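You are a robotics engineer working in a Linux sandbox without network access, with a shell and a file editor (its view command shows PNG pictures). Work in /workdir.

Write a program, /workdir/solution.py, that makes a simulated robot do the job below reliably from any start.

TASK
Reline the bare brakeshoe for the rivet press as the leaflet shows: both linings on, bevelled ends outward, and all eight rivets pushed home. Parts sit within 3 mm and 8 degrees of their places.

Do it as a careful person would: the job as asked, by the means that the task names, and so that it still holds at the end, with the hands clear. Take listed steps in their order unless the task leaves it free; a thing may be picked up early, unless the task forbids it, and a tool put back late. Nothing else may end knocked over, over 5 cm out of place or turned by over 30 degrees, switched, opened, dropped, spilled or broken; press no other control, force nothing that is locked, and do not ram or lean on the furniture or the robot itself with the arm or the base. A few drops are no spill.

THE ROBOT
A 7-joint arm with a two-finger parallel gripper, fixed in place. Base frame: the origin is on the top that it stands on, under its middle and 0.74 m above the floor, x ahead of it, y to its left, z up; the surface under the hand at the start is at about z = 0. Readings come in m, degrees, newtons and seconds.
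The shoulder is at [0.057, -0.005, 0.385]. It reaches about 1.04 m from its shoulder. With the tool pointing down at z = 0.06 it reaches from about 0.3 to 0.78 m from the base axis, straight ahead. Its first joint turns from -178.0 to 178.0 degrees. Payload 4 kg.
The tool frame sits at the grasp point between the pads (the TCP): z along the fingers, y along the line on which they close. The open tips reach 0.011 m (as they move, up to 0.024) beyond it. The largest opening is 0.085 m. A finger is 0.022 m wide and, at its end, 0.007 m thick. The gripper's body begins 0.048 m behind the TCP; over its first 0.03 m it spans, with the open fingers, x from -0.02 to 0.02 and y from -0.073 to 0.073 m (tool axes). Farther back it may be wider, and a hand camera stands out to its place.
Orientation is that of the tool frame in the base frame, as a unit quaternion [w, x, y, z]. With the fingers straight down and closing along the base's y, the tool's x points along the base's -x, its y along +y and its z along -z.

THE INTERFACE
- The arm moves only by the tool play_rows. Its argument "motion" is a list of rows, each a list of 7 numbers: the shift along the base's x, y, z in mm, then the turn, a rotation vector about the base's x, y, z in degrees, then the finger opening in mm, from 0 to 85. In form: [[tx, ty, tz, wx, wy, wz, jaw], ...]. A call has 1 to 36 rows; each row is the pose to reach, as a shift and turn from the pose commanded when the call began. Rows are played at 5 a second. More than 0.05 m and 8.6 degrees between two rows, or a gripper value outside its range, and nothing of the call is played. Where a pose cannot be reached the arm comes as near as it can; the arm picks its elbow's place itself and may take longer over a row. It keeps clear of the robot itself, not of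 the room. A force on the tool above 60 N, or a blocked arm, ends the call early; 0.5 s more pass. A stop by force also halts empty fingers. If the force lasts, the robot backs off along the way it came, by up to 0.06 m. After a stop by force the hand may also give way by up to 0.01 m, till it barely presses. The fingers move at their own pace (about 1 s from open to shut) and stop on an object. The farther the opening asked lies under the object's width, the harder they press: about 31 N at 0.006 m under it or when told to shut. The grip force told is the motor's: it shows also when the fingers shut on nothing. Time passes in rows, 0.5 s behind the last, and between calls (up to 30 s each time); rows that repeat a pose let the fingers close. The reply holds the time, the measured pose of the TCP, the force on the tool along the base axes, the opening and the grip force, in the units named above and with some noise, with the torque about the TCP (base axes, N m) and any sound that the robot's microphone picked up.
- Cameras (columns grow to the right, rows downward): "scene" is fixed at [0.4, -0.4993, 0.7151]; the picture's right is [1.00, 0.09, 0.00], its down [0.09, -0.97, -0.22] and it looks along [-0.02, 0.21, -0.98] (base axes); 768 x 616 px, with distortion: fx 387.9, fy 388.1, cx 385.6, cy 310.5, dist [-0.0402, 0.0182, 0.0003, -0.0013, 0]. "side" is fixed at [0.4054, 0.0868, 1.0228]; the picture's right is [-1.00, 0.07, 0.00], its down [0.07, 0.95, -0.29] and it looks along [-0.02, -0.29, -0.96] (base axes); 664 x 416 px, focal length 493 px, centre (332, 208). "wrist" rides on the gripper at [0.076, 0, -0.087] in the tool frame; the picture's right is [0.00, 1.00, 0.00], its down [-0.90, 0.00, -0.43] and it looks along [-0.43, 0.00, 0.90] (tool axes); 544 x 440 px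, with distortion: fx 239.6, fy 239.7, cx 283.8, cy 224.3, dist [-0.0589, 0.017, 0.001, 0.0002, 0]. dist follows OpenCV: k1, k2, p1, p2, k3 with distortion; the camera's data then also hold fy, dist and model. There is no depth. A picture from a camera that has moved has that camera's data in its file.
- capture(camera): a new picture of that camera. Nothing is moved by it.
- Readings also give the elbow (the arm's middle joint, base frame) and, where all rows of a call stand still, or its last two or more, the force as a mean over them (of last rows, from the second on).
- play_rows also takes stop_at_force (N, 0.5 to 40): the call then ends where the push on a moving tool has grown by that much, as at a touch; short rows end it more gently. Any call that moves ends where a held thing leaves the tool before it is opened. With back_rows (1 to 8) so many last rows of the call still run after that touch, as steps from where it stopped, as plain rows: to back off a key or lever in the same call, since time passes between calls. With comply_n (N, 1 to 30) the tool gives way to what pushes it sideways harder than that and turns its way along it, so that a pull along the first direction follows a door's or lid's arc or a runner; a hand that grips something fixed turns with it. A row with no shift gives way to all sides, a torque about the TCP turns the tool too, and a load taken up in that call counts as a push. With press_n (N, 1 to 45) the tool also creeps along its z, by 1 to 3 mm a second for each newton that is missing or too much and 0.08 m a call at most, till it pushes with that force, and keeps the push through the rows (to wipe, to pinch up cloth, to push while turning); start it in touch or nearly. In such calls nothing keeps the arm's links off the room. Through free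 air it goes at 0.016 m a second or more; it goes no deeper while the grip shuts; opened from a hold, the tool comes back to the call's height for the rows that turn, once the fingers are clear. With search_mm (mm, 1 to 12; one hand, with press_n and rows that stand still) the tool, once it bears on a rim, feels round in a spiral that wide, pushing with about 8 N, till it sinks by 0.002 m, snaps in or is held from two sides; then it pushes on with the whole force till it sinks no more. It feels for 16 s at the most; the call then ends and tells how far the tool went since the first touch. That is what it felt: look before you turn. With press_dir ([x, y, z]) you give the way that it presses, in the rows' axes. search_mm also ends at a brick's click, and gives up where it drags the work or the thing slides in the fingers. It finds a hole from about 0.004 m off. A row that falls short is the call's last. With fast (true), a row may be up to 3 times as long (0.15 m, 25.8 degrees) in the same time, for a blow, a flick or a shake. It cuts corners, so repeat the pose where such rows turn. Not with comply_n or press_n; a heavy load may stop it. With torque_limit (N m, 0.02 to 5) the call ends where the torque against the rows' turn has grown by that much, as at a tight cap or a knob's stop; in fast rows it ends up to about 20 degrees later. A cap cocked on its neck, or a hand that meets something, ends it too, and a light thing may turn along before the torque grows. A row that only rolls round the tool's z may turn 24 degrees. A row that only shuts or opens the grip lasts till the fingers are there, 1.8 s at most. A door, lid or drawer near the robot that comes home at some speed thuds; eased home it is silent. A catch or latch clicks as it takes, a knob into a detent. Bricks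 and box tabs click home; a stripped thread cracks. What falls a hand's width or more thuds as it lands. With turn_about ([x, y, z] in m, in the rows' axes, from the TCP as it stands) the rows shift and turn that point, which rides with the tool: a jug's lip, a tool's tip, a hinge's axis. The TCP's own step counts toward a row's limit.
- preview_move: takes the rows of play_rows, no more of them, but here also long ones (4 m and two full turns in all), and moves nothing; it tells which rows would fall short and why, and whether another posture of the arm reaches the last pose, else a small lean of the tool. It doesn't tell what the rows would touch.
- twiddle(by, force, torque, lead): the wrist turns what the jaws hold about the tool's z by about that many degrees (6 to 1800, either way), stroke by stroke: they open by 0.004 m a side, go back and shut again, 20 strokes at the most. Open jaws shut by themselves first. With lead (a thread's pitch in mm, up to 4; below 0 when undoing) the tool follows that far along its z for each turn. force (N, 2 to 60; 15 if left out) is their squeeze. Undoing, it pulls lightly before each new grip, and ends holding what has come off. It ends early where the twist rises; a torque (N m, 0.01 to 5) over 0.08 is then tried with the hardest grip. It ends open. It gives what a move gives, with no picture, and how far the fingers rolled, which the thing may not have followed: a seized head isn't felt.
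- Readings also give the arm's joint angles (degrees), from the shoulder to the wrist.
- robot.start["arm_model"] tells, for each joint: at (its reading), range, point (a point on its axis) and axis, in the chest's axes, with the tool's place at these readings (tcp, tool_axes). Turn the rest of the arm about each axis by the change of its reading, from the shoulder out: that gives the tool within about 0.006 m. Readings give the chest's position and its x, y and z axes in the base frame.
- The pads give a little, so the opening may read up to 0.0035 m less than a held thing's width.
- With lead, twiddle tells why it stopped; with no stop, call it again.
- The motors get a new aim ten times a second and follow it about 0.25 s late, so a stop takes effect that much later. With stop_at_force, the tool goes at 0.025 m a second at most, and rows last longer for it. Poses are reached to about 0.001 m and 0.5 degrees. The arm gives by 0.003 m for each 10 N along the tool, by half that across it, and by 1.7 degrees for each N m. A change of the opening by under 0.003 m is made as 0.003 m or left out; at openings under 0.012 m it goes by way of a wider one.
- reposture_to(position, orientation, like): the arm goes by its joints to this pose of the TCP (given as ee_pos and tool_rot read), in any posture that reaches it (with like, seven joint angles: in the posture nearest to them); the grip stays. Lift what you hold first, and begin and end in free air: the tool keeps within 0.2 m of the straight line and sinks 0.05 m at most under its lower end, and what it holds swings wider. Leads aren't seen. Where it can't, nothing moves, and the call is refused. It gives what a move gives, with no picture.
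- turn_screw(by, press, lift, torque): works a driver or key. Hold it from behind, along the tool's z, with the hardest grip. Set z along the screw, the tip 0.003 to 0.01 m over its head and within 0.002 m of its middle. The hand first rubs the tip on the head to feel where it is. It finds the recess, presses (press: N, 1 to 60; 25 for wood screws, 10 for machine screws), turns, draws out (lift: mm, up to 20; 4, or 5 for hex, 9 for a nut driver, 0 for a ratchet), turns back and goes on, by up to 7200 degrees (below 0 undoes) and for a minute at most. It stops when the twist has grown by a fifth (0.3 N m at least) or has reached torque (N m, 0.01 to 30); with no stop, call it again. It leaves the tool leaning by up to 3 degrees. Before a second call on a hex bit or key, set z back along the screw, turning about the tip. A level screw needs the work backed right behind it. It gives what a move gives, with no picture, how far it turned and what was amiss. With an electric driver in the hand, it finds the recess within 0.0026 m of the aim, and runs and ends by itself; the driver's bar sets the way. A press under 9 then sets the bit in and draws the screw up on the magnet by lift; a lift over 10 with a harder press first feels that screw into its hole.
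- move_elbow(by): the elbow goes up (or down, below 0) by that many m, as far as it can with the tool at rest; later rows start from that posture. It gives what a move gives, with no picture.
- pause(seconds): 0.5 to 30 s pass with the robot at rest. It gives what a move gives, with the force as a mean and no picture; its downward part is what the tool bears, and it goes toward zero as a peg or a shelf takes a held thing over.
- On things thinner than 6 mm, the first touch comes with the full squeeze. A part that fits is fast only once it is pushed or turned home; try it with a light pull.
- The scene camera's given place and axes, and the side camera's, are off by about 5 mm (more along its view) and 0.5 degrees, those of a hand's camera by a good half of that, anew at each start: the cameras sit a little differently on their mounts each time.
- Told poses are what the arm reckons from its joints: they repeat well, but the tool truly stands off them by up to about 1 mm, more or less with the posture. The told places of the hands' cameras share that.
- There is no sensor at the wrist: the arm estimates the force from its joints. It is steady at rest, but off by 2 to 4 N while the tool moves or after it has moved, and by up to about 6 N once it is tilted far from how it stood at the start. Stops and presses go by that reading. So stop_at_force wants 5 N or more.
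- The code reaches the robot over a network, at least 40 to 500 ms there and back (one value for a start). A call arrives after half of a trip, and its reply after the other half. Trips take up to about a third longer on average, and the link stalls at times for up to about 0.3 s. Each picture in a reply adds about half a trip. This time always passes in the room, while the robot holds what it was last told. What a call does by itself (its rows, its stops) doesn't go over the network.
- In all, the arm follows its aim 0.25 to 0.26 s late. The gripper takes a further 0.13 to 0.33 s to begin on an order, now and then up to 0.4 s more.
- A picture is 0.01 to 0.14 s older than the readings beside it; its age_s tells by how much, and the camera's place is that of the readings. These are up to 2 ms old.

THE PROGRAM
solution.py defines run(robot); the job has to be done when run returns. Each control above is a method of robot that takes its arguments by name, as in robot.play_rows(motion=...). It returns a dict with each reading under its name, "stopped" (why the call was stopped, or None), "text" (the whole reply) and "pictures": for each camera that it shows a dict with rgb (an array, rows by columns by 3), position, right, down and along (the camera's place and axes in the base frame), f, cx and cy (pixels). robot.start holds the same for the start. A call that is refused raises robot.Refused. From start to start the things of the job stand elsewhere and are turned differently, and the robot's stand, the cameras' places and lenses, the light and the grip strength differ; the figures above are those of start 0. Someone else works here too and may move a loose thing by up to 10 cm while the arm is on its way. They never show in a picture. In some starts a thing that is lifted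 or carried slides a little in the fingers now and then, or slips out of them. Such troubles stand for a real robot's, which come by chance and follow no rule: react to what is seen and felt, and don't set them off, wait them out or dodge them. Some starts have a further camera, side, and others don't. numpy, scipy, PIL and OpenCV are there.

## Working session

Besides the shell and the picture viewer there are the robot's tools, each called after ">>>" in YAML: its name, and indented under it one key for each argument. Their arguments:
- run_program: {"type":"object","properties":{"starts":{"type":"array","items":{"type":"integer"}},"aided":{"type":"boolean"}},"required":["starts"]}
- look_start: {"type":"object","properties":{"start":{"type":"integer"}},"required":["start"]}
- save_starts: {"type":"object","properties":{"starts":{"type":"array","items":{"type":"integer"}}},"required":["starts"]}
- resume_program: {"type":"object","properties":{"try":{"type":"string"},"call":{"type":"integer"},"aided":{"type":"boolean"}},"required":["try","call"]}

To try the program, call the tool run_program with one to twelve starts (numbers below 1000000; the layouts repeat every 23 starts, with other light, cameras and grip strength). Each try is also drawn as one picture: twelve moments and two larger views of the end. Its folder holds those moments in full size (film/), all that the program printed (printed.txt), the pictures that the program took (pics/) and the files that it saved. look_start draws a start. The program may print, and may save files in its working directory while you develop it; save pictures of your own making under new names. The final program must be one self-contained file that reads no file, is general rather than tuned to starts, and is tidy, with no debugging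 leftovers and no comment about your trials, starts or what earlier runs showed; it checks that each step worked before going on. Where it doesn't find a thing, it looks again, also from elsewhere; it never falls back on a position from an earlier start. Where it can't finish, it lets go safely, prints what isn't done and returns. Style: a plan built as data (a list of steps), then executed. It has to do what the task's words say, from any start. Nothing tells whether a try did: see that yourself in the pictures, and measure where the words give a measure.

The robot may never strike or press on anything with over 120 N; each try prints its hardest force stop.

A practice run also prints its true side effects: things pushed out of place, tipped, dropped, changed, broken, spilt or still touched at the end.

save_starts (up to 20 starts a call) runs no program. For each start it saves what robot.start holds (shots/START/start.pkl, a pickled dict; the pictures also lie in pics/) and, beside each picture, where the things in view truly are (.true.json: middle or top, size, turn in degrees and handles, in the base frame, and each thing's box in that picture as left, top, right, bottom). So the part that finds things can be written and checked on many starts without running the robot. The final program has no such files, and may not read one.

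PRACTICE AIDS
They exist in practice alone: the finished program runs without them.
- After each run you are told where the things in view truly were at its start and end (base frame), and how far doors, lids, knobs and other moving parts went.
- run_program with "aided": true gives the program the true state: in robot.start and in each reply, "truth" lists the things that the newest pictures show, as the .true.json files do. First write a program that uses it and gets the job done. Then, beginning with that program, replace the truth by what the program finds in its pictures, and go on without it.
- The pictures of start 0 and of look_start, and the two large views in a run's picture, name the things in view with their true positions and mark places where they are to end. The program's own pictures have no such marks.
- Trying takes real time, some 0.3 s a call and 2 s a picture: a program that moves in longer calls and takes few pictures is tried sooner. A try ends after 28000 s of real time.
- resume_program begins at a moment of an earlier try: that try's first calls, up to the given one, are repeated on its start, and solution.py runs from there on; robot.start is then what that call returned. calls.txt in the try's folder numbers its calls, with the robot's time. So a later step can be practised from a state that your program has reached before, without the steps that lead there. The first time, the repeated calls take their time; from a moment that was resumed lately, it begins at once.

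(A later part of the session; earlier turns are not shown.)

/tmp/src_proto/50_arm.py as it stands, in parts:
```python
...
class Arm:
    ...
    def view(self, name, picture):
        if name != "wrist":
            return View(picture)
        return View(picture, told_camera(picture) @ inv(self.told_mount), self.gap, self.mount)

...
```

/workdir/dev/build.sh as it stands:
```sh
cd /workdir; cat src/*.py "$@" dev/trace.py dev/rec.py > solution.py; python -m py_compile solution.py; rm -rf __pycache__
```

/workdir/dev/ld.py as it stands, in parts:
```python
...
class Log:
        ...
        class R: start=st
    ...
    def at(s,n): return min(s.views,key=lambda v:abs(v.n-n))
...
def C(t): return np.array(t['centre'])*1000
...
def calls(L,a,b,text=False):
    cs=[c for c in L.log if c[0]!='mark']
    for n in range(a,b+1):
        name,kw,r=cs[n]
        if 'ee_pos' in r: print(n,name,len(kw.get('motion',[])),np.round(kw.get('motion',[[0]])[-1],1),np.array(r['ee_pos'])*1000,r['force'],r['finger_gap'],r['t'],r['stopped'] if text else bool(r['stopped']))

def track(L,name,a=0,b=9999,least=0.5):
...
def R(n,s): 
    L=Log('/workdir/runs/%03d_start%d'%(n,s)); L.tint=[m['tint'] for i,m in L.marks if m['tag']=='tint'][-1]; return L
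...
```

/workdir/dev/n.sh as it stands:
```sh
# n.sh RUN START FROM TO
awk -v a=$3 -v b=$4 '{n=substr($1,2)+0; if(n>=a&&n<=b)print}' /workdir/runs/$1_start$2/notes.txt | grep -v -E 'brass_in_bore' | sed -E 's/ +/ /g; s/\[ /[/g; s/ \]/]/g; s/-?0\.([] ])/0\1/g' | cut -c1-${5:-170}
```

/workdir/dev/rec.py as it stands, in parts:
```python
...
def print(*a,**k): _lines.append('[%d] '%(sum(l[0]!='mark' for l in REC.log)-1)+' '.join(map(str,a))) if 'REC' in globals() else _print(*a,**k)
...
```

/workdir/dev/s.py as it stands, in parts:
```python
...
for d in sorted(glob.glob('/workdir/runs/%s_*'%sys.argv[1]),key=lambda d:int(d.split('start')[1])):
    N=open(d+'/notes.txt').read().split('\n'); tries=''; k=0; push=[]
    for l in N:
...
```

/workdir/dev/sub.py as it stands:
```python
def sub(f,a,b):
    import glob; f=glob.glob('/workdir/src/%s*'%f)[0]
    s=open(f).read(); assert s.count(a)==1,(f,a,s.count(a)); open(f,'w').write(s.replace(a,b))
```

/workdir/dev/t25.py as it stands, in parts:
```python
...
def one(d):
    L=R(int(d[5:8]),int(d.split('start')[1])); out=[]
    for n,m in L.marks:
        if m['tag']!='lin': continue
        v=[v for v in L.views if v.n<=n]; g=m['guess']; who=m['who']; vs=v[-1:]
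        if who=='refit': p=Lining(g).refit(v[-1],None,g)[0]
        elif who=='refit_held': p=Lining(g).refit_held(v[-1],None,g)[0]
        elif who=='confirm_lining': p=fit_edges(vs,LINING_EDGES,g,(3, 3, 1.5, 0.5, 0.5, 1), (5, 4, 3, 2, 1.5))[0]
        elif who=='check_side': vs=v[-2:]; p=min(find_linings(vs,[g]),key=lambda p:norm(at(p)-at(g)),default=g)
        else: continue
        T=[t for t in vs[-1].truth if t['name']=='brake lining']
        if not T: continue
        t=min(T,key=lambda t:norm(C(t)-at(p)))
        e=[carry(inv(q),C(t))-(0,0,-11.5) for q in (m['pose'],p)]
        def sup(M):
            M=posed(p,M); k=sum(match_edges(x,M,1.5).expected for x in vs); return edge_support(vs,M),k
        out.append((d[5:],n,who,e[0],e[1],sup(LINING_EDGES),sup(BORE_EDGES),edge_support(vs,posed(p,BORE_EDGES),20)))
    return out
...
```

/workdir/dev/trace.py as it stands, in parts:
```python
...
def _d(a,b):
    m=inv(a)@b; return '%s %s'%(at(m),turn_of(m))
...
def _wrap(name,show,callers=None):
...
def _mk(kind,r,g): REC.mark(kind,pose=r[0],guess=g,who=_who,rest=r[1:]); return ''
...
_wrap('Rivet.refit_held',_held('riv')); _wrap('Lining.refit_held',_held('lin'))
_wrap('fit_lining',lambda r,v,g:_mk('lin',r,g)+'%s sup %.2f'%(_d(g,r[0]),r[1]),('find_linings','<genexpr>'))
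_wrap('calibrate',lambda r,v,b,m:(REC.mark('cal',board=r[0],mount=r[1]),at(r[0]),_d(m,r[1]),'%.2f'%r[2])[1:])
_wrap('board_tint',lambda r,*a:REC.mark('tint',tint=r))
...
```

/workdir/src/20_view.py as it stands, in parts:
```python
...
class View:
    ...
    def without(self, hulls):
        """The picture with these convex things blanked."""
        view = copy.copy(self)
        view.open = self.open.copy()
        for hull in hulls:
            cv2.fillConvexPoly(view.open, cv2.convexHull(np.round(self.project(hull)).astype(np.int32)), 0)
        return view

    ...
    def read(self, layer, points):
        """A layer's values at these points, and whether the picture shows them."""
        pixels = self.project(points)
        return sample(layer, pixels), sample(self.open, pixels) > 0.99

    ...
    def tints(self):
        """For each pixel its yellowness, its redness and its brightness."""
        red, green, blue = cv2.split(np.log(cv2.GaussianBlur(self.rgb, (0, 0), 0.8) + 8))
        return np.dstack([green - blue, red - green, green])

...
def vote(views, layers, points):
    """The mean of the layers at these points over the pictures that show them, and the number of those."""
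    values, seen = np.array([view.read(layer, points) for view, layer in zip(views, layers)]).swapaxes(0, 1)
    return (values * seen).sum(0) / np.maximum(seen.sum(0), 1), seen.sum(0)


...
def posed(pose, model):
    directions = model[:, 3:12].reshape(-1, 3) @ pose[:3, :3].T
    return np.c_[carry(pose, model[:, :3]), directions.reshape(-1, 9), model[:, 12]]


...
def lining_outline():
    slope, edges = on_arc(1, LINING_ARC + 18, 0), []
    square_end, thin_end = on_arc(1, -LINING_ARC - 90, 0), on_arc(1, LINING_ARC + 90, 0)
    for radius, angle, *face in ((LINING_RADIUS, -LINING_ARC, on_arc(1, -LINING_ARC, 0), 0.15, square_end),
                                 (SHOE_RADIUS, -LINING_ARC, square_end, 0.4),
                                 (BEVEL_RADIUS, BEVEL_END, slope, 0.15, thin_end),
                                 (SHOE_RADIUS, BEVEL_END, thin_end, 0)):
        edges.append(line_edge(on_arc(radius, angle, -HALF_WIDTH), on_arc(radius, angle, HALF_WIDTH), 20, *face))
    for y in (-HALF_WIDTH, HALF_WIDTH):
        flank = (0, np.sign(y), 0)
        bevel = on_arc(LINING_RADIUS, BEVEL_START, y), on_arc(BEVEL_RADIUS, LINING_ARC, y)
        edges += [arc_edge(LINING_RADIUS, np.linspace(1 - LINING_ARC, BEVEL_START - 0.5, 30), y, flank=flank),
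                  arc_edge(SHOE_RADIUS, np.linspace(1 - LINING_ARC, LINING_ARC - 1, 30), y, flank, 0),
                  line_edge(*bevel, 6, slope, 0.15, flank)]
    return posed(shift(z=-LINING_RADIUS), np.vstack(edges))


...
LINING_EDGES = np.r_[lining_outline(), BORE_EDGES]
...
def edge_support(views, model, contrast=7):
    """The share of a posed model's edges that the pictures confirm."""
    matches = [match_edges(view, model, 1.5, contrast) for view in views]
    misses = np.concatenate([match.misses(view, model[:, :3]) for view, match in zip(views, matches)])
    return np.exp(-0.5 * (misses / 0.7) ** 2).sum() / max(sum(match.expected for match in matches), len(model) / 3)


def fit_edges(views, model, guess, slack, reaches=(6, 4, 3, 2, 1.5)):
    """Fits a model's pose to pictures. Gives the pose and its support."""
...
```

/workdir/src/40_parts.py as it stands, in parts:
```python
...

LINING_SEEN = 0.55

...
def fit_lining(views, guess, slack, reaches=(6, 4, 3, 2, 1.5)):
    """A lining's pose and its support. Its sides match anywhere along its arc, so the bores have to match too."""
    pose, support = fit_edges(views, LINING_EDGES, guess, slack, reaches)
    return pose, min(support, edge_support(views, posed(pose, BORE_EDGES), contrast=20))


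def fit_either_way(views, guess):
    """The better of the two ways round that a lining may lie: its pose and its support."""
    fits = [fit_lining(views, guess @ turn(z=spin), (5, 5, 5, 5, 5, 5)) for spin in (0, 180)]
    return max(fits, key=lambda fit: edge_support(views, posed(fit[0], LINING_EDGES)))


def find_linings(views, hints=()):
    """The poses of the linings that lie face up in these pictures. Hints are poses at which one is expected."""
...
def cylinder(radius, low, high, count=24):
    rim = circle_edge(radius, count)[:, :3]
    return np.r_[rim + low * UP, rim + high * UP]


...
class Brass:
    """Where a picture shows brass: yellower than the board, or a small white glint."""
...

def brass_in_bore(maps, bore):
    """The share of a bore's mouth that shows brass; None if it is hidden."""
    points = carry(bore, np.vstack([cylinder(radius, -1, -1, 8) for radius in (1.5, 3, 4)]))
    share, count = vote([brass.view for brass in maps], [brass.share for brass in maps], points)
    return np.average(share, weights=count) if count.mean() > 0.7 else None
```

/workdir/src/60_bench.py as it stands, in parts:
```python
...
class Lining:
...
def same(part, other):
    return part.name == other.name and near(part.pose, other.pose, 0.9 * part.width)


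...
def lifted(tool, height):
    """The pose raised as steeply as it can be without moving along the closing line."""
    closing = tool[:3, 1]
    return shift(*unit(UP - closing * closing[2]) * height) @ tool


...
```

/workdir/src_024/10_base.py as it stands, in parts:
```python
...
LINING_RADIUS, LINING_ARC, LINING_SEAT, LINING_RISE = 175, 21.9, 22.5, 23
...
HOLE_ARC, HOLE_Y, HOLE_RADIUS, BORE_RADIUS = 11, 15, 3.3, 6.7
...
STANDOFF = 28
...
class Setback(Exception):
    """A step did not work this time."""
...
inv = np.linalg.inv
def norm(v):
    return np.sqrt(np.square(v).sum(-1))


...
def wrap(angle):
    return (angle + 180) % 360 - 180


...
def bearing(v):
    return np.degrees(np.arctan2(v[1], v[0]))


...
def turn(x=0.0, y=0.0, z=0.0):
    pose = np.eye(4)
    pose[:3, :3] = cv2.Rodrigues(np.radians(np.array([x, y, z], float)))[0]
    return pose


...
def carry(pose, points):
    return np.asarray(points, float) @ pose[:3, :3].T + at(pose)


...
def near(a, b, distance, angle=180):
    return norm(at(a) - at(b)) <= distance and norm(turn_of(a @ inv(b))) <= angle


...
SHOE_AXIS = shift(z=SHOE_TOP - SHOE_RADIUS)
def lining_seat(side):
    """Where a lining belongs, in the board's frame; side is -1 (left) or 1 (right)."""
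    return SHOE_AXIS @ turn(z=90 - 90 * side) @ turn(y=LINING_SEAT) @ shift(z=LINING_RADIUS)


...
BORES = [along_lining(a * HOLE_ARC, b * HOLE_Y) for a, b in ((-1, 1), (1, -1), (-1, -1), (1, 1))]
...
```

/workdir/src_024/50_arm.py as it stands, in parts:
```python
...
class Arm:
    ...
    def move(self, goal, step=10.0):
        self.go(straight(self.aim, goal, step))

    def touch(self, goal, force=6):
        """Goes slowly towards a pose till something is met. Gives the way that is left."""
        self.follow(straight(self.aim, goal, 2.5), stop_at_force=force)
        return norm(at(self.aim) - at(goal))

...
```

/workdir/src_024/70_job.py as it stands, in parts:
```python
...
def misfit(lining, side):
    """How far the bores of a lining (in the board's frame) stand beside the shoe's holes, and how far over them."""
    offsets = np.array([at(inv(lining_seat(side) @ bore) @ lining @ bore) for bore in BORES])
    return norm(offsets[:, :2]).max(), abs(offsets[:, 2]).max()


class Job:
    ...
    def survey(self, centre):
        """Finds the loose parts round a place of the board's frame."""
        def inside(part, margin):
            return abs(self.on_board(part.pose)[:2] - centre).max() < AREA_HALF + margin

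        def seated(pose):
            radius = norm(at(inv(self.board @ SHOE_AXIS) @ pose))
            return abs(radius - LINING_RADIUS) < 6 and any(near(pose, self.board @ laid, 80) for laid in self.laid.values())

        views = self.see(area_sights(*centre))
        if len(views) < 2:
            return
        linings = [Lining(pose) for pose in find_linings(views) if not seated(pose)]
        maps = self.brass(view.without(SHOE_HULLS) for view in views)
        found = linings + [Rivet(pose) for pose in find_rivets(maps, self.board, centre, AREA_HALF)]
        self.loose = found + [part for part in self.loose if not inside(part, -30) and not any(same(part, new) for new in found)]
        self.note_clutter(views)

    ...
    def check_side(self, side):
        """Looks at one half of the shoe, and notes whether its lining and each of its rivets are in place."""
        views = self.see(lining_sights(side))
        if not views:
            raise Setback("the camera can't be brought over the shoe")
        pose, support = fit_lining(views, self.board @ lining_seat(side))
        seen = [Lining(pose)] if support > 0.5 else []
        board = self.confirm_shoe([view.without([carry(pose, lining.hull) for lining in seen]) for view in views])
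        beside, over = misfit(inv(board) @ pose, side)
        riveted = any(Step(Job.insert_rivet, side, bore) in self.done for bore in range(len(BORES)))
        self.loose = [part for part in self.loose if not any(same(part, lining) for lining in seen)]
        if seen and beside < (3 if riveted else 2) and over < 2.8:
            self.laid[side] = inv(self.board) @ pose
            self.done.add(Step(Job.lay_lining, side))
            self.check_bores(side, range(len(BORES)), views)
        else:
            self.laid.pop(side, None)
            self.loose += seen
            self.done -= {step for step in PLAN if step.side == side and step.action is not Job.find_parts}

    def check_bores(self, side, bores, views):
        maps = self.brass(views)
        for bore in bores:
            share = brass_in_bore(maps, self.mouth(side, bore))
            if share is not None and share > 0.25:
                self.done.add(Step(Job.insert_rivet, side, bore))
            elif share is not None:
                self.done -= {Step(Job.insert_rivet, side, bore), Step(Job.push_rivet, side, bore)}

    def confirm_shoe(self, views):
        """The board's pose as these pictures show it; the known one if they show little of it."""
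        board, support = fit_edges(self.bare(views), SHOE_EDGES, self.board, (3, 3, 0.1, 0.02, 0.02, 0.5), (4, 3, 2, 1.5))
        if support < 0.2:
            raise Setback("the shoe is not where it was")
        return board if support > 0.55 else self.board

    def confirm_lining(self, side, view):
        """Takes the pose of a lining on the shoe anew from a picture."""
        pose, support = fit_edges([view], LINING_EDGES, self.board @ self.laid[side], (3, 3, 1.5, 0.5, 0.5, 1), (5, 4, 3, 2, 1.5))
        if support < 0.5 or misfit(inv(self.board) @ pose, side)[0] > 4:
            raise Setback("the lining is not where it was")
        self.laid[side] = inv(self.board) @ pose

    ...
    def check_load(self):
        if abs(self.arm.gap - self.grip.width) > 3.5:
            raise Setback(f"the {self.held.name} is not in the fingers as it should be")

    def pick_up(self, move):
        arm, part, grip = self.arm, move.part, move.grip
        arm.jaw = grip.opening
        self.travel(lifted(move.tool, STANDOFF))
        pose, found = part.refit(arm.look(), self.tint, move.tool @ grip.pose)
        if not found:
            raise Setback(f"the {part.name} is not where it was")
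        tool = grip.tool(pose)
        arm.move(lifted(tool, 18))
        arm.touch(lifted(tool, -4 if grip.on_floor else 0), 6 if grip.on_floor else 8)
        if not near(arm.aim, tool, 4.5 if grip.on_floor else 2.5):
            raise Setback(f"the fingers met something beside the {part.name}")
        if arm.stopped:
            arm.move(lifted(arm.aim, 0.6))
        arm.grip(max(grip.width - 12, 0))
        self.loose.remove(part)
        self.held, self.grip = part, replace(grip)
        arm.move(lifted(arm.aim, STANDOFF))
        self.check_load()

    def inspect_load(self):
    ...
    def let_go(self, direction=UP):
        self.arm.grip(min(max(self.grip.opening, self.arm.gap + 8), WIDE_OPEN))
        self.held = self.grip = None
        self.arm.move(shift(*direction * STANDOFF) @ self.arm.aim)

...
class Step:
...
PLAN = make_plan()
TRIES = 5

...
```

View /workdir/view/a.png

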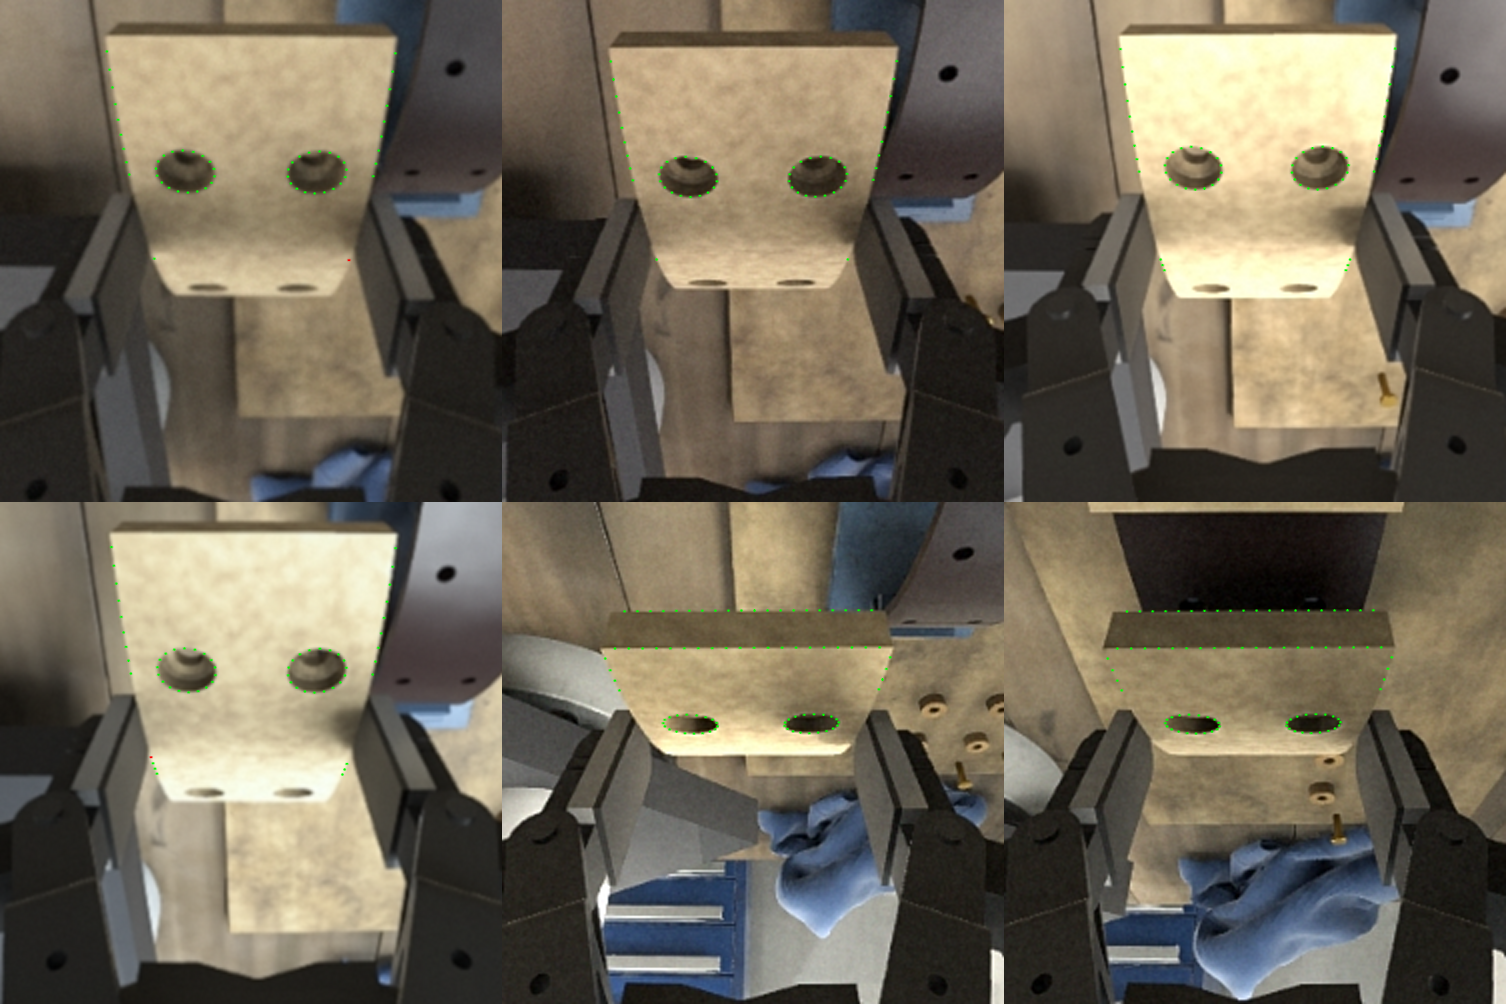

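```bash
cd /workdir && python - <<'E'
exec(open('dev/sub.py').read())
sub(20,'0.15, square_end),','0.15),'); sub(20,'square_end, 0.4)','square_end, 0.15)')
sub(20,'len(model) / 3','len(model) / 4')
sub(40,'LINING_SEEN = 0.55','LINING_SEEN = 0.5')
E
OMP_NUM_THREADS=1 python dev/t25.py
cat > dev/t26.py <<'E'
# bore measures against truth
exec(open('/workdir/dev/ld.py').read())
from multiprocessing import Pool
def one(d):
    L=R(int(d[5:8]),int(d.split('start')[1])); out=[]; cache={}
    for n,m in L.marks:
        if m['tag']!='bore': continue
        vs=[v for v in L.views if v.n<=n][-m['views']:]; b=m['pose']
        T=[t for v in vs for t in v.truth if 'rivet' in t['name']]; full=any(norm(C(t)-carry(b,(0,0,-14)))<5 for t in T)
        for v in vs:
            if v.n not in cache: cache[v.n]=Brass(v,L.tint),v.tints()
            B,tt=cache[v.n]; s=brass_in_bore([B],b)
            if s is None: continue
            P=carry(b, np.vstack([cylinder(radius, -1, -1, 8) for radius in (1.5, 3, 4)])); Q=carry(b,cylinder(10,0,0,12))
            a,ok=v.read(tt,P); q,oq=v.read(tt,Q); dd=a[ok]-np.median(q[oq],0)
            out.append((d[5:],v.n,full,s,np.mean(dd[:,2]-dd[:,0]>0),np.mean(dd[:,2]>-.05),np.median(dd,0),np.median(q[oq],0)-L.tint))
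    return out
with Pool(2) as P: res=sum(P.map(one,sorted(glob.glob('runs/01[34]_*')+glob.glob('runs/024_*'))),[])
for f in (True,False):
    r=[x for x in res if x[2]==f]; print(f,len(r),[np.percentile([x[k] for x in r],[0,1,5,95,99,100]) for k in (3,4,5)])
    for x in sorted(r,key=lambda x:x[3] if f else -x[3]-x[4])[:9]: print('  ',*[np.round(y,2) if not isinstance(y,(str,bool)) else y for y in x])
E
OMP_NUM_THREADS=1 python dev/t26.py
```

```text
refit 63 old ok 56 [-0.09 -0.03 -0.07] [0.57 0.44 0.38] new ok 56 [-0.08 -0.03 -0.06] [0.52 0.44 0.38]
   good: all [0.87 0.89 0.92 0.95] bores [0.82 0.83 0.88 0.93] n [36.  36.  67.5 72. ] ls [0.82 0.83 0.88 0.93]
   bad 014_start27 222 [-116.98    0.12  -38.79] 0.59 0.21 72 0.08
   bad 024_start59 278 [-119.58    0.68  -39.49] 0.59 0.34 72 0.15
   bad 024_start59 375 [19.75  0.42 -2.78] 0.52 0.40 72 0.13
   bad 024_start59 399 [-23.72  -0.81  -2.09] 0.50 0.49 36 0.15
   bad 024_start59 424 [23.75  0.73 -2.93] 0.63 0.45 72 0.15
   bad 024_start64 163 [11.58 36.79 -1.45] 0.33 0.30 36 0.06
refit_held 102 old ok 99 [ 0.13  0.03 -0.21] [0.63 0.49 0.5 ] new ok 101 [ 0.08  0.03 -0.21] [0.57 0.49 0.48]
   good: all [0.82 0.85 0.89 0.93] bores [0.78 0.82 0.89 0.94] n [36. 36. 36. 72.] ls [0.78 0.82 0.89 0.94]
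   bad 024_start59 432 [ -0.26  -0.24 -11.71] 0.41 0.48 72 0.24
confirm_lining 397 old ok 393 [ 0.21 -0.19 -0.1 ] [0.62 0.56 0.45] new ok 397 [ 0.19 -0.2  -0.04] [0.58 0.53 0.42]
   good: all [0.74 0.81 0.86 0.92] bores [0.67 0.74 0.81 0.9 ] n [36. 36. 54. 72.] ls [0.67 0.72 0.8  0.9 ]
   bad 013_start25 160 [-1.85 -0.39 -1.25] 0.81 0.67 44 0.67
   bad 024_start55 146 [-0.5  -0.59 -0.38] 0.78 0.74 72 0.67
check_side 114 old ok 106 [ 0.35 -0.01  0.28] [0.48 0.57 0.42] new ok 112 [0.31 0.02 0.23] [0.51 0.55 0.44]
   good: all [0.82 0.82 0.86 0.91] bores [0.74 0.78 0.81 0.88] n [144. 144. 144. 144.] ls [0.74 0.78 0.81 0.88]
   bad 014_start27 246 [-116.47    0.12  -48.34] 0.35 0.20 144 0.11
   bad 024_start59 321 [-115.73   -0.03  -48.12] 0.35 0.24 144 0.10
True 603 [array([0.  , 0.  , 0.87, 1.  , 1.  , 1.  ]), array([0., 0., 0., 1., 1., 1.]), array([0., 0., 0., 1., 1., 1.])]
   013_start43 353 True 0.0 1.0 1.0 [-0.22 -0.01  0.01] [-0.03 -0.13  0.6 ]
   013_start43 349 True 0.0 0.0 1.0 [ 0.06 -0.   -0.  ] [-0.05 -0.13  0.6 ]
   014_start24 288 True 0.0 1.0 1.0 [-0.17 -0.01  0.01] [-0.07 -0.17  0.37]
   014_start33 295 True 0.0 1.0 1.0 [-0.13 -0.03  0.03] [-0.07 -0.08  0.71]
   024_start46 409 True 0.0 1.0 1.0 [-0.15 -0.03  0.03] [-0.06 -0.08  0.52]
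   024_start54 275 True 0.0 0.92 0.92 [-0.09  0.   -0.  ] [-0.12 -0.13  0.36]
   024_start55 274 True 0.0 0.92 0.96 [-0.06  0.   -0.  ] [-0.14 -0.08  0.47]
   024_start55 274 True 0.0 1.0 1.0 [-0.16 -0.01  0.01] [-0.03 -0.07  0.46]
   024_start67 119 True 0.0 1.0 1.0 [-0.26 -0.11  0.11] [-0.02 -0.05  0.41]
False 420 [array([0.  , 0.  , 0.  , 0.08, 0.12, 0.18]), array([0., 0., 0., 0., 0., 0.]), array([0., 0., 0., 0., 0., 0.])]
   014_start24 64 False 0.18 0.0 0.0 [ 0.05  0.08 -1.01] [ 0.01 -0.02  0.19]
   014_start24 67 False 0.16 0.0 0.0 [ 0.11  0.16 -1.06] [-0.03 -0.08  0.28]
   014_start24 199 False 0.13 0.0 0.0 [ 0.18  0.21 -0.64] [-0.14 -0.18  0.38]
   024_start54 70 False 0.12 0.0 0.0 [ 0.05  0.15 -1.05] [-0.02 -0.12  0.35]
   024_start58 267 False 0.12 0.0 0.0 [ 0.02  0.02 -0.58] [-0.02 -0.03  0.82]
   024_start58 66 False 0.12 0.0 0.0 [ 0.    0.02 -0.66] [-0.   -0.03  0.71]
   024_start61 182 False 0.11 0.0 0.0 [ 0.06  0.09 -1.09] [-0.02 -0.04  0.56]
   014_start40 71 False 0.11 0.0 0.0 [ 0.04  0.04 -0.98] [-0.01 -0.02  0.29]
   014_start34 217 False 0.1 0.0 0.0 [ 0.03  0.04 -1.05] [-0.01 -0.03  0.37]
```

```bash
cd /workdir && python - <<'E'
exec(open('dev/sub.py').read())
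s=open('src/40_parts.py').read()
a=s.index('def brass_in_bore')
s=s[:a]+'''def brass_in_bore(maps, bore):
    """The share of a bore's mouth that shows brass, or glares as brightly as the lining round it; None if it is hidden."""
    mouth = carry(bore, np.vstack([cylinder(radius, -1, -1, 8) for radius in (1.5, 3, 4)]))
    surround, layers = carry(bore, cylinder(BORE_RADIUS + 3, 0, 0)), []
    for brass in maps:
        lightness = brass.view.lightness()
        lining = np.percentile(brass.view.read(lightness, surround)[0], 75)
        layers.append(np.maximum(brass.share, lightness > lining - 0.15))
    share, count = vote([brass.view for brass in maps], layers, mouth)
    return np.average(share, weights=count) if count.mean() > 0.7 else None


'''
open('src/40_parts.py','w').write(s)
sub(70,'share > 0.25','share > 0.4')
sub(70,'''        def seated(pose):
            radius = norm(at(inv(self.board @ SHOE_AXIS) @ pose))
            return abs(radius - LINING_RADIUS) < 6 and any(near(pose, self.board @ laid, 80) for laid in self.laid.values())
''','''        def seated(pose):
            return any(near(pose, self.board @ laid, 10) for laid in self.laid.values())
''')
sub(70,'''        pose, support = fit_lining(views, self.board @ lining_seat(side))
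        seen = [Lining(pose)] if support > 0.5 else []
        board = self.confirm_shoe([view.without([carry(pose, lining.hull) for lining in seen]) for view in views])
        beside, over = misfit(inv(board) @ pose, side)
        riveted = any(Step(Job.insert_rivet, side, bore) in self.done for bore in range(len(BORES)))
        self.loose = [part for part in self.loose if not any(same(part, lining) for lining in seen)]
        if seen and beside < (3 if riveted else 2) and over < 2.8:
            self.laid[side] = inv(self.board) @ pose
''','''        seat = self.board @ lining_seat(side)
        seen = [Lining(pose) for pose in find_linings(views, [seat]) if near(pose, seat, 70)][:1]
        board = self.confirm_shoe([view.without(carry(lining.pose, lining.hull) for lining in seen) for view in views])
        beside, over = misfit(inv(board) @ seen[0].pose, side) if seen else (np.inf, np.inf)
        riveted = any(Step(Job.insert_rivet, side, bore) in self.done for bore in range(len(BORES)))
        self.loose = [part for part in self.loose if not any(same(part, lining) for lining in seen)]
        if beside < (3 if riveted else 2) and over < 2.8:
            self.laid[side] = inv(self.board) @ seen[0].pose
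''')
sub(70,'fit_edges([view], LINING_EDGES, self.board @ self.laid[side],','fit_lining([view], self.board @ self.laid[side],')
E
OMP_NUM_THREADS=1 python dev/t26.py | cut -c1-120 | sed -n '1,4p;11,13p'
cat > dev/t27.py <<'E'
# find_linings on all windows of 4 consecutive open-hand views
exec(open('/workdir/dev/ld.py').read())
from multiprocessing import Pool
import re
def one(d):
    L=R(int(d[5:8]),int(d.split('start')[1])); out=[]
    for l in open(d+'/notes.txt'):
        if '>survey' not in l: continue
        n=int(l[1:l.index(']')]); vs=[v for v in L.views if v.n<=n][-4:]; c=np.array(re.findall(r'-?\d+',l.split('survey')[1])[:2],float)
        t0=time.time(); F=find_linings(vs); dt=time.time()-t0
        T={tuple(C(t)):t for v in vs for t in v.truth if t['name']=='brake lining'}
        for p in F:
            t=min(T.values(),key=lambda t:norm(C(t)-at(p)),default=None); e=carry(inv(p),C(t))-(0,0,-11.5) if t else np.full(3,99); dy=wrap(bearing(p[:3,0])-t['yaw']) if t else 99
            out.append(('ok',) if norm(e)<3 and abs(dy)<4 else ('wrong',d[5:],n,carry(inv(L.board),at(p)),e,dy))
        for k in T:
            q=carry(inv(L.board),k)
            if abs(q[:2]-c).max()<190 and not any(norm(at(p)-k)<20 for p in F) and not 78<q[2]<84: out.append(('missed',d[5:],n,q,c))
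        out.append(('t',dt))
    return out
with Pool(2) as P: res=sum(P.map(one,sorted(glob.glob('runs/01[34]_*')+glob.glob('runs/024_*'))),[])
print(Counter(x[0] for x in res),max(x[1] for x in res if x[0]=='t'))
for x in res:
    if x[0] in('wrong','missed'): print(*x)
E
OMP_NUM_THREADS=1 python dev/t27.py
```

```text
True 603 [array([0.95, 0.97, 0.99, 1.  , 1.  , 1.  ]), array([0., 0., 0., 1., 1., 1.]), array([0., 0., 0., 1., 1., 1.])]
   014_start33 291 True 0.95 0.0 0.0 [ 0.45  0.12 -0.43] [-0.06 -0.07  0.69]
   014_start33 298 True 0.96 0.0 0.0 [ 0.43  0.11 -0.62] [-0.03 -0.02  0.42]
   014_start28 345 True 0.96 0.0 0.0 [ 0.41  0.1  -0.61] [-0.02 -0.02  0.13]
False 420 [array([0.  , 0.  , 0.  , 0.09, 0.14, 0.19]), array([0., 0., 0., 0., 0., 0.]), array([0., 0., 0., 0., 0., 0.])
   014_start24 199 False 0.19 0.0 0.0 [ 0.18  0.21 -0.64] [-0.14 -0.18  0.38]
   014_start24 64 False 0.18 0.0 0.0 [ 0.05  0.08 -1.01] [ 0.01 -0.02  0.19]
Counter({'ok': 106, 't': 100, 'wrong': 15}) 5.87857460975647
wrong 013_start26 323 [ -1.19   0.38 106.15] [-63.3    1.59 -11.04] -177.64076206982875
wrong 013_start43 298 [ -1.87  -0.37 105.36] [-62.44  -0.06 -11.96] -179.49449995460526
wrong 014_start24 143 [ -2.16   0.11 105.12] [-61.    -1.03 -10.85] 179.76267834923362
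wrong 014_start27 155 [ -1.76   0.11 105.29] [-62.01  -0.01 -12.21] -179.99792006996347
wrong 014_start27 193 [ -1.85  -0.25 104.62] [ 61.42   0.5  -12.83] -0.7203524640511603
wrong 014_start28 268 [ -1.95  -0.64 105.42] [-61.14   0.81 -11.61] -179.44720424504794
wrong 014_start28 304 [  1.2   -0.85 105.41] [ 62.28   0.48 -12.29] 0.5307618716657316
wrong 014_start30 310 [ -2.26   0.25 105.55] [-61.02  -0.42 -11.59] 179.75815509732445
wrong 024_start58 187 [ -1.87   0.19 104.96] [-60.85  -0.53 -12.12] 179.54653226672184
wrong 024_start58 215 [ -1.56   0.24 106.13] [ 61.95   0.66 -11.28] -0.6346902250258495
wrong 024_start59 96 [ -1.25  -0.3  101.87] [ 60.11  -1.09 -14.95] -0.0606969343149899
wrong 024_start59 221 [243.7  -37.03  34.77] [-1.45  1.44 -0.38] 179.97079684000028
wrong 024_start59 221 [ -1.77  -0.16 105.13] [-61.88   0.9  -12.29] 179.88913946480432
wrong 024_start59 253 [ -1.84  -0.21 106.16] [-62.66   1.2  -11.09] -179.8537856872088
wrong 024_start68 182 [ -1.67  -0.37 104.92] [-61.32   0.44 -11.05] -179.43173686108577
```

```bash
cd /workdir && python - <<'E'
exec(open('dev/sub.py').read())
sub(70,'''            return any(near(pose, self.board @ laid, 10) for laid in self.laid.values())
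''','''            radius = norm(at(inv(self.board @ SHOE_AXIS) @ pose))
            return abs(radius - LINING_RADIUS) < 6 and any(near(pose, self.board @ laid, 80) for laid in self.laid.values())
''')
sub(70,'near(pose, seat, 70)','near(pose, seat, 45)')
sub(70,'''        linings = [Lining(pose) for pose in find_linings(views) if not seated(pose)]
''','''        linings = [lining for lining in map(Lining, find_linings(views)) if inside(lining, 40) and not seated(lining.pose)]
''')
sub(40,'LINING_SEEN = 0.5','LINING_SEEN = 0.6')
s=open('dev/t27.py').read()
s=s.replace("out.append(('ok',) if","sp=fit_either_way(vs,p)[1]; ins=abs(carry(inv(L.board),at(p))[:2]-c).max()<230; mg=edge_support(vs,posed(p,LINING_EDGES))-fit_edges(vs,LINING_EDGES,p@turn(z=180),[5]*6)[1]; out.append(('ok',sp,ins,mg) if").replace("e,dy))","e,dy,sp,ins))")
s+="print(np.percentile([x[1] for x in res if x[0]=='ok' and x[2]],[0,2,10,50]),np.percentile([x[3] for x in res if x[0]=='ok' and x[2]],[0,2,10,50]))\n"
open('dev/t27.py','w').write(s)
E
OMP_NUM_THREADS=1 python dev/t27.py;  sh dev/n.sh 024 46 44 175 170 | grep -v raise_elbow | sed -E 's/r\[[^]]*\][0-9]+//g'
```

```text
Counter({'ok': 106, 't': 100, 'wrong': 3}) 6.586306571960449
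wrong 014_start30 310 [ -2.26   0.25 105.55] [-61.02  -0.42 -11.59] 179.75815509732445 0.6042309419060643 True
wrong 024_start59 96 [ -1.25  -0.3  101.87] [ 60.11  -1.09 -14.95] -0.0606969343149899 0.6388580351373235 True
wrong 024_start59 221 [243.7  -37.03  34.77] [-1.45  1.44 -0.38] 179.97079684000028 0.815148576527084 False
[0.67 0.7  0.79 0.86] [0.02 0.04 0.08 0.13]
[44] find_parts>survey [-295 60]: l[-235 -107 28]5     l[264 -35 35]0   r[297 127 34]
[44] == STEP lay lining left t=54
[45] fetch>choose lining at [-235. -106.9 28.5] tilt 6 cost 1.6 lam -0 w56 stop None j [-13. 63. 0 74. 7. 46. -121.]
[48] refit>fit_edges [0.1 0.1 0.4] [0.2 -0.4 0.2] sup 0.96
[50] pick_up>touch False left 0.0
[51] pick_up>grip 44 gap 56.0
[55] !! play_rows 73.8 stopped in row 4: the held thing left the tool; the commanded pose is now the measured one []
[55] lay lining left: stopped in row 4: the held thing left the tool; the commanded pose is now the measured one
[69] recover>survey [-223. -106.]: l[-236 -107 29]5     l[264 -35 35]0   r[297 127 34
[69] == STEP lay lining left t=91
[70] fetch>choose lining at [-236.2 -107.2 28.6] tilt 6 cost 2.4 lam -0 w56 stop None j [-13. 63. 0 74. 8. 46. -121.]
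[74] refit>fit_edges [0.2 0.4 0.4] [-0.1 -0.3 0.1] sup 0.97
[76] pick_up>touch False left 0.0
[77] pick_up>grip 44 gap 56.0
[80] !! play_rows 114.3 stopped in row 22: the held thing left the tool; the commanded pose is now the measured one []
[80] lay lining left: stopped in row 22: the held thing left the tool; the commanded pose is now the measured one
[94] recover>survey [-72. 80]: l[-50 87 35]0     l[264 -35 35]0    r[32
[100] check_side>fit_lining [-2.5 -2. -4.3] [-2.4 -1.2 -0.3] sup 0.35
[100] confirm_shoe>fit_edges [0.2 -0.2 0] [0 0 0] sup 0.73
[100] check_side>misfit 3.84 5.01
[100] == STEP lay lining left t=147
[101] fetch>choose lining at [-50 86.9 34.6] tilt 0 cost 10.5 lam -0 w56 stop (array([0., 112., 35.]), '') j [-48. 59. 0 84. -10 44. 56.]
[105] refit>fit_edges [0.5 0.1 0.3] [0 -0.2 0] sup 0.96
[107] pick_up>touch False left 0.0
[108] pick_up>grip 44 gap 56.8
[109] !! play_rows 160.1 stopped in row 4: the held thing left the tool; the commanded pose is now the measured one []
[109] lay lining left: stopped in row 4: the held thing left the tool; the commanded pose is now the measured one
[123] recover>survey [-50 80]: l[-50 90 34]0     l[264 -35 35]0    r[32
[129] check_side>fit_lining [-2.1 -2.3 -5.] [-2. -1.1 -0.4] sup 0.33
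[129] confirm_shoe>fit_edges [0.4 0 -0.1] [0 0 -0.1] sup 0.73
[129] check_side>misfit 3.45 5.53
[129] == STEP lay lining left t=192
[130] fetch>choose lining at [-50.4 89.8 34.4] tilt 0 cost 12.0 lam -0 w56 stop (array([0., 112., 35.]), '') j [-48. 60 0 83. -10 45. 56.]
[133] refit>fit_edges [0.6 -0.4 0.4] [-0.1 -0.4 0] sup 0.96
[135] pick_up>touch False left 0.0
[136] pick_up>grip 44 gap 56.8
[140] inspect_load>refit_held [0 1. 0] [0.1 -0.2 0.4] True sup 0.93
[142] lower>touch True left 8.0
[156] put_down>survey [0 82.]: l[0 112 34]0     l[264 -35 35]0    r[327
[157] fetch>choose lining at [0.2 112.3 34.3] tilt 0 cost 2.4 lam -0 w56 stop None j [-50 54. 0 97. 0 28. 50]
[161] refit>fit_edges [0.4 0.3 0.9] [0.1 -0.2 0.1] sup 0.95
[163] pick_up>touch False left 0.0
[164] pick_up>grip 44 gap 56.0
[168] inspect_load>refit_held [0.1 0.1 -0.7] [0.1 -0.1 0] True sup 0.92
[168] confirm_shoe>fit_edges [0.2 0 0] [0 0 0] sup 0.81
[171] inspect_load>refit_held [0.1 0 0.1] [0 -0.1 0] True sup 0.85
[173] lower>touch True left 8.6
```

```bash
cd /workdir && cat > dev/t28.py <<'E'
import pickle,glob,re,numpy as np,sys
for d in sorted(glob.glob('runs/01[1-4]_*')+glob.glob('runs/02[4-9]_*')):
    try: log=[c for c in pickle.load(open(d+'/log.pkl','rb')) if c[0]!='mark']
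    except Exception: continue
    out=[]; 
    for l in open(d+'/notes.txt'):
        if '>choose' in l: out.append(l.split()[2][0].upper()+re.search(r'lam (-?\d+)',l)[1].replace('22',''))
        if '!!' in l and 'left the tool' in l or 'not in the fingers' in l: out[-1]+='!'
        if 'refit_held' in l:
            v=np.array(re.findall(r'-?\d+\.\d*',l.split('refit_held')[1])[:6],float)
            if np.abs(v[:3]).max()>2.5 or np.abs(v[3:]).max()>4: out[-1]+='~'
    print(d[5:],round(np.median([r['gripper_force'] for _,_,r in log if r.get('gripper_force',0)>5 and r['finger_gap']>.05])),' '.join(out))
E
python dev/t28.py; cat > /tmp/a.py <<'E'
exec(open('/workdir/dev/ld.py').read())
L=R(24,46); calls(L,50,55); calls(L,107,110); track(L,'brake lining',45,112)
E
python /tmp/a.py | cut -c1-170
```

```text
011_start0 31 L-0 R R~ R R L18 R16 R R R
011_start2 37 L-0 R R R R16 L-36 R R R R37~~ R36~ R37~~ R35~ R36~ R37~~ R35~ R35~~ R37
011_start3 42 L-0 R L-0 L-36! L36~~~~ L-0 L-0
011_start8 28 L-0 R L18 R R
012_start12 36 L-0 R R R R-100 R38~ R L41 L24 R R R R
012_start2 37 L-0 R R R R16~ L40 L24 L24 L24
012_start3 42 L-0 R R R! R R R R R L40 R16 R R R-47 R-45 R-45 R-46 R-46
012_start8 28 L-0! L-24 R R R! R R L17~~~~~~~~~~~~~~~~~~~~~~~~~~~~~~~~~~~~~~~~~~~ R16~ R16 L18 R R R R
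013_start25 20 L-0 R R R R16 L-35 R16 R R R-72 R38~ R~
013_start26 32 L-0 L-0 R16 R~ R R16 L-35 R R R R-81 R35~ R
013_start39 41 L-6 R R R R28 L6 L12 R R R R
013_start43 25 L-0 R R R R16 L23 R R R16 R81 R38 R
014_start24 25 L-0 R R~ R R L28 R R R16 R~
014_start27 27 L-0 R R~ R R115! R-40 R L17! L23 R R R R~
014_start28 35 L-12 R R R R L18 R R~ R16 R-80 R37 R~
014_start30 39 L-0 L-0 R R R~ R L-36 R16 R R R81 R37 R~
014_start33 29 L-6 L-0 R R~ R R28 L40 R R R R~
014_start34 26 L-0 R R~ R R L34 L-34 L-40 R R R16 R~
014_start40 39 L-0 R R16 R~ R28 L17 R R R R~
014_start42 37 L-0 R R R R85 R37 R L-35 R R R R~
024_start46 30 L-0! L-0! L-0! L-0 L-0 R R~ R R L18! L16 R R~ R R
024_start52 41 L-0 R16 R R R16 L-35 R R R16 R
024_start54 22 L-0 R R R R L46~ R R R16~ R
024_start55 40 L-0 R16 R R R28 L23 R R R R~
024_start57 26 L-0 R R~ R R L-40 R16 R R16 R~
024_start58 40 L-0 R16 R R~ R-106! R140 R40 R L-35 R R R R~
024_start59 38 L-0 R! R16 R R R79!! R108 R39 R L! L46~ L25 L40 L-17~
024_start60 30 L-0 R R~ R~ R L23 R R R R R~
024_start61 35 L-0 R R~ R R L-35 R R! R R R16 R35 R~
024_start64 36 L-0 R R R R L28 L-36 R16 R R R
024_start67 29 L-0 R R~ R R L-35 R16 R R R~
024_start68 28 L-0 R R R R R-52 R L28 R16 R R R~
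50 play_rows 9 [  0.   0. -18.  -0.  -0.  -0.  67.] [ 615.9 -156.9   41.3] [-1.3, -0.4, 0.6] 0.0672 67.8 False
51 play_rows 3 [ 0.  0.  0.  0. -0. -0. 44.] [ 615.8 -156.9   41.4] [-1.4, -0.5, 0.6] 0.056 69.3 False
52 play_rows 4 [ 0. -0. 28.  0.  0.  0. 44.] [ 615.4 -157.6   68.9] [0.1, 0.7, -2.0] 0.056 70.7 False
53 move_elbow 0 [0] [ 616.1 -157.    69. ] [-1.4, 1.1, -1.7] 0.056 72.4 False
55 play_rows 22 [-164.1  -23.    88.8   32.    15.3  125.5   44. ] [ 603.4 -158.8  114.1] [0.4, 0.4, -0.2] 0.0444 73.8 True
107 play_rows 9 [ -0.    3.  -17.7   0.   -0.    0.   67. ] [ 431.  -353.4   41.5] [0.3, -1.1, -1.1] 0.0668 157.0 False
108 play_rows 3 [ 0.  0.  0.  0. -0.  0. 44.] [ 430.9 -353.6   41.9] [0.8, -1.1, 0.8] 0.0568 158.7 False
109 play_rows 4 [ 0.1 -4.8 27.6 -0.   0.  -0.  44. ] [ 430.9 -357.9   69.1] [0.3, 0.0, -1.7] 0.044 160.1 True
110 play_rows 4 [ 0.1 -4.8 27.6 -0.  -0.   0.  44. ] [ 431.1 -362.5   96.6] [-1.5, 1.1, -0.9] 0.044 161.4 False
52 play_rows brake lining [-234. -106.   44.] 6 -129.0
53 move_elbow brake lining [-235. -106.   44.] 5 -129.0
55 play_rows brake lining [-235. -106.   17.] 6 -128.0
77 play_rows brake lining [-236. -106.   17.] 6 -128.0
78 play_rows brake lining [-236. -106.   44.] 6 -128.0
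80 play_rows brake lining [-50.  87.  23.] 0 1.0
108 play_rows brake lining [-50.  86.  23.] 0 1.0
109 play_rows brake lining [-51.  90.  23.] 0 1.0
```

```bash
cd /workdir && python - <<'E'
exec(open('dev/sub.py').read())
sub(70,'''        arm.move(lifted(arm.aim, STANDOFF))
        self.check_load()
''','''        if arm.touch(lifted(arm.aim, STANDOFF), 15) > 5:
            self.let_go()
            raise Setback(f"the {part.name} did not come up")
        self.check_load()
''')
sub(70,'TRIES = 5','TRIES = 10')
s=open('dev/trace.py').read()
s=s.replace("_wrap('fit_lining',lambda r,v,g:","_wrap('fit_lining',lambda r,v,g,*a:").replace("('find_linings','<genexpr>'))","('rough_poses','<genexpr>','<listcomp>','fit_either_way','refit_held'))")
s=s.replace("_wrap('calibrate'","_wrap('find_linings',lambda r,v,h=():[_mk('lin',(p,1),h[0])+_d(h[0],p) for p in r if near(p,h[0],45)],('survey',))\n_wrap('calibrate'")
open('dev/trace.py','w').write(s)
E
grep refit_held runs/024_start60/notes.txt | cut -c1-100; grep refit_held runs/024_start57/notes.txt | cut -c1-100;  sh dev/n.sh 024 58 128 250 150 | grep -v -E 'raise_elbow|survey|confirm_lin'; sh dev/n.sh 024 61 330 392 150 | grep -v -E 'raise_elbow|survey' | head -20
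```

```text
[57] inspect_load>refit_held [ 0.  -0.1 -0.6] [-0.2 -0.1  0.2] True sup 0.88
[60] inspect_load>refit_held [ 0.2 -0.   0. ] [ 0.1  0.  -0. ] True sup 0.82
[81] inspect_load>refit_held [0.6 0.2 0. ] [-0.9  0.  -0. ] True
[102] inspect_load>refit_held [ 1.9 -0.2  0. ] [-0.7  7.2  0. ] True
[104] inspect_load>refit_held [ 1.1 -0.  -0. ] [-0.2 -0.   0. ] True
[125] inspect_load>refit_held [ 2.2 -0.1  0. ] [ 0.4  7.4 -0. ] True
[127] inspect_load>refit_held [ 0.3  0.1 -0. ] [-0.2  0.  -0. ] True
[148] inspect_load>refit_held [ 1.1 -0.1  0. ] [0.1 0.  0. ] True
[169] inspect_load>refit_held [-0.2  0.1 -0.7] [ 0.   0.6 -0.3] True sup 0.93
[172] inspect_load>refit_held [ 0.2  0.  -0. ] [ 0.  -0.2  0. ] True sup 0.95
[194] inspect_load>refit_held [-0.5  0.1  0. ] [-0.5  0.  -0. ] True
[243] inspect_load>refit_held [-0.1  0.1  0. ] [-0.  0. -0.] True
[264] inspect_load>refit_held [ 1.3 -0.3  0. ] [-0.4  0.   0. ] True
[285] inspect_load>refit_held [-0.   0.4  0. ] [-0.3  0.  -0. ] True
[306] inspect_load>refit_held [ 1.2 -0.  -0. ] [-1.1  8.   0. ] True
[308] inspect_load>refit_held [-0.5  0.1 -0. ] [-0.3 -0.  -0. ] True
[60] inspect_load>refit_held [-0.3  0.1  0. ] [ 0.   0.  -0.1] True sup 0.91
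[63] inspect_load>refit_held [ 0.1 -0.   0.1] [-0.2 -0.   0. ] True sup 0.92
[84] inspect_load>refit_held [-0.2  0.1  0. ] [ 0.7  0.  -0. ] True
[105] inspect_load>refit_held [ 1.7 -0.1  0. ] [ 1.   6.9 -0. ] True
[107] inspect_load>refit_held [ 0.5 -0.3 -0. ] [ 1. -0.  0.] True
[128] inspect_load>refit_held [ 0.3 -0.3  0. ] [0.7 0.  0. ] True
[149] inspect_load>refit_held [ 0.5 -0.2  0. ] [0.5 0.  0. ] True
[172] inspect_load>refit_held [-0.1 -0.1 -0.3] [-0.3 -0.1 -0.2] True sup 0.96
[175] inspect_load>refit_held [ 0. -0.  0.] [ 0.  -0.1 -0. ] True sup 0.95
[197] inspect_load>refit_held [ 1.  -0.3  0. ] [-0.6  0.   0. ] True
[219] inspect_load>refit_held [ 0.4 -0.1  0. ] [0.6 0.  0. ] True
[240] inspect_load>refit_held [ 0.3 -0.1  0. ] [0.6 0.  0. ] True
[261] inspect_load>refit_held [ 0.1 -0.2  0. ] [0.4 6.3 0. ] True
[263] inspect_load>refit_held [-0.1  0.2 -0. ] [-0.7 -0.   0. ] True
[129] == STEP push rivet 3 left t=223
[132] push_rivet>touch True left 11.1
[135] == STEP insert rivet 4 left t=234
[136] fetch>choose rivet at [-379.5 96.6 6.] tilt 91 cost 32.0 lam -106 w12 stop (array([8. , 112. , 18.2]), np.float64(81.0)) j [66. 72. 0 56. 3. 37.
[139] refit>fit_rivet [0 1.8 -0.2] [-5.8 0 0] gain 375 sup 1.01
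[142] pick_up>touch False left 3.2
[143] pick_up>grip 0 gap 12.0
[147] !! play_rows 262.9 stopped in row 11: the held thing left the tool; the commanded pose is now the measured one []
[147] insert rivet 4 left: stopped in row 11: the held thing left the tool; the commanded pose is now the measured one
[161] == STEP insert rivet 4 left t=282
[162] fetch>choose rivet at [-254.5 79.3 13.6] tilt 179 cost 36.0 lam 140 w5 stop (array([8. , 112. , 18.2]), np.float64(110.99999999999999)) j [82. 6
[165] refit>fit_rivet [-0.6 -0.4 0] [0 0 0] gain 251 sup 1.08
[167] pick_up>touch False left 0.0
[168] pick_up>grip 0 gap 6.4
[173] lower>touch True left 7.9
[188] fetch>choose rivet at [4.3 112.5 18.1] tilt 85 cost 13.9 lam 40 w12 stop (array([-70 , 112. , 33.5]), np.float64(0.0)) j [8. 64. 0 125. 75. -47.
[191] refit>fit_rivet [0 0 0.4] [0.5 0 0] gain 371 sup 1.14
[193] pick_up>touch True left 3.1
[195] pick_up>grip 0 gap 12.0
[199] inspect_load>refit_held [0.7 0.1 0] [-0.1 0 0] True
[201] lower>touch True left 8.4
[216] fetch>choose rivet at [-70.1 112.4 33.5] tilt 1 cost 2.2 lam 22 w12 stop None j [33. 53. 0 106. -52. 28. -46.]
[219] refit>fit_rivet [0.6 -0.6 0] [0 0 0] gain 440 sup 1.07
[221] pick_up>touch False left 0.0
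[222] pick_up>grip 0 gap 12.4
[226] inspect_load>refit_held [-2.1 -0.1 0] [0.4 0 0] True
[228] insert_rivet>touch True left 8.4
[231] inspect_load>refit_held [-0.1 0 0] [0.1 0 0] True
[233] insert_rivet>touch True left 9.8
[236] inspect_load>refit_held [0 0 0] [0 0 0] True
[238] insert_rivet>touch False left 0.1
[240] == STEP push rivet 4 left t=435
[243] push_rivet>touch True left 10.7
[246] == STEP lay lining right t=445
[247] fetch>choose lining at [264.3 -34.2 34.1] tilt 1 cost 8.5 lam -35 w56 stop None j [51. 59. 0 137. 58. 25. 158.]
[250] refit>fit_edges [-0.4 0 0.1] [0.5 0.1 0.1] sup 0.94
[331] pick_up>grip 0 gap 12.3
[335] inspect_load>refit_held [1.1 -0.4 0] [0.8 0 0] True
[337] lower>touch True left 7.8
[353] fetch>choose rivet at [-68.4 112.2 33.5] tilt 1 cost 2.1 lam 22 w12 stop None j [59. 59. 0 87. 22. 50 32.]
[356] refit>fit_rivet [0.9 -0.4 0] [0 0 0] gain 353 sup 0.98
[358] pick_up>touch False left 0.1
[359] pick_up>grip 0 gap 12.0
[363] inspect_load>refit_held [1.7 -0.4 0] [1.1 6.2 0] True
[365] inspect_load>refit_held [-0.2 0.3 0] [-0.9 0 0] True
[365] confirm_lining>fit_edges [0.8 0.5 -0.6] [-0.1 0.1 -0.1] sup 0.80
[367] insert_rivet>touch False left 0.0
[369] == STEP push rivet 4 right t=627
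[372] push_rivet>touch True left 10.7
[375] confirm_lining>fit_edges [0.6 0.4 0.2] [-0.1 -0.1 0.2] sup 0.91
[375] == STEP check side right t=639
[382] check_side>fit_lining [0.1 0.2 0.2] [0.2 -0.2 0.2] sup 0.81
[382] confirm_shoe>fit_edges [0.1 0.4 0] [0 0 0] sup 0.68
[382] check_side>misfit 0.33 0.25
[382] == STEP check side left t=651
[389] check_side>fit_lining [0.3 0.6 0.1] [0 -0.1 0] sup 0.83
```

```bash
cd /workdir && sh dev/build.sh
```

```text
(no output)
```

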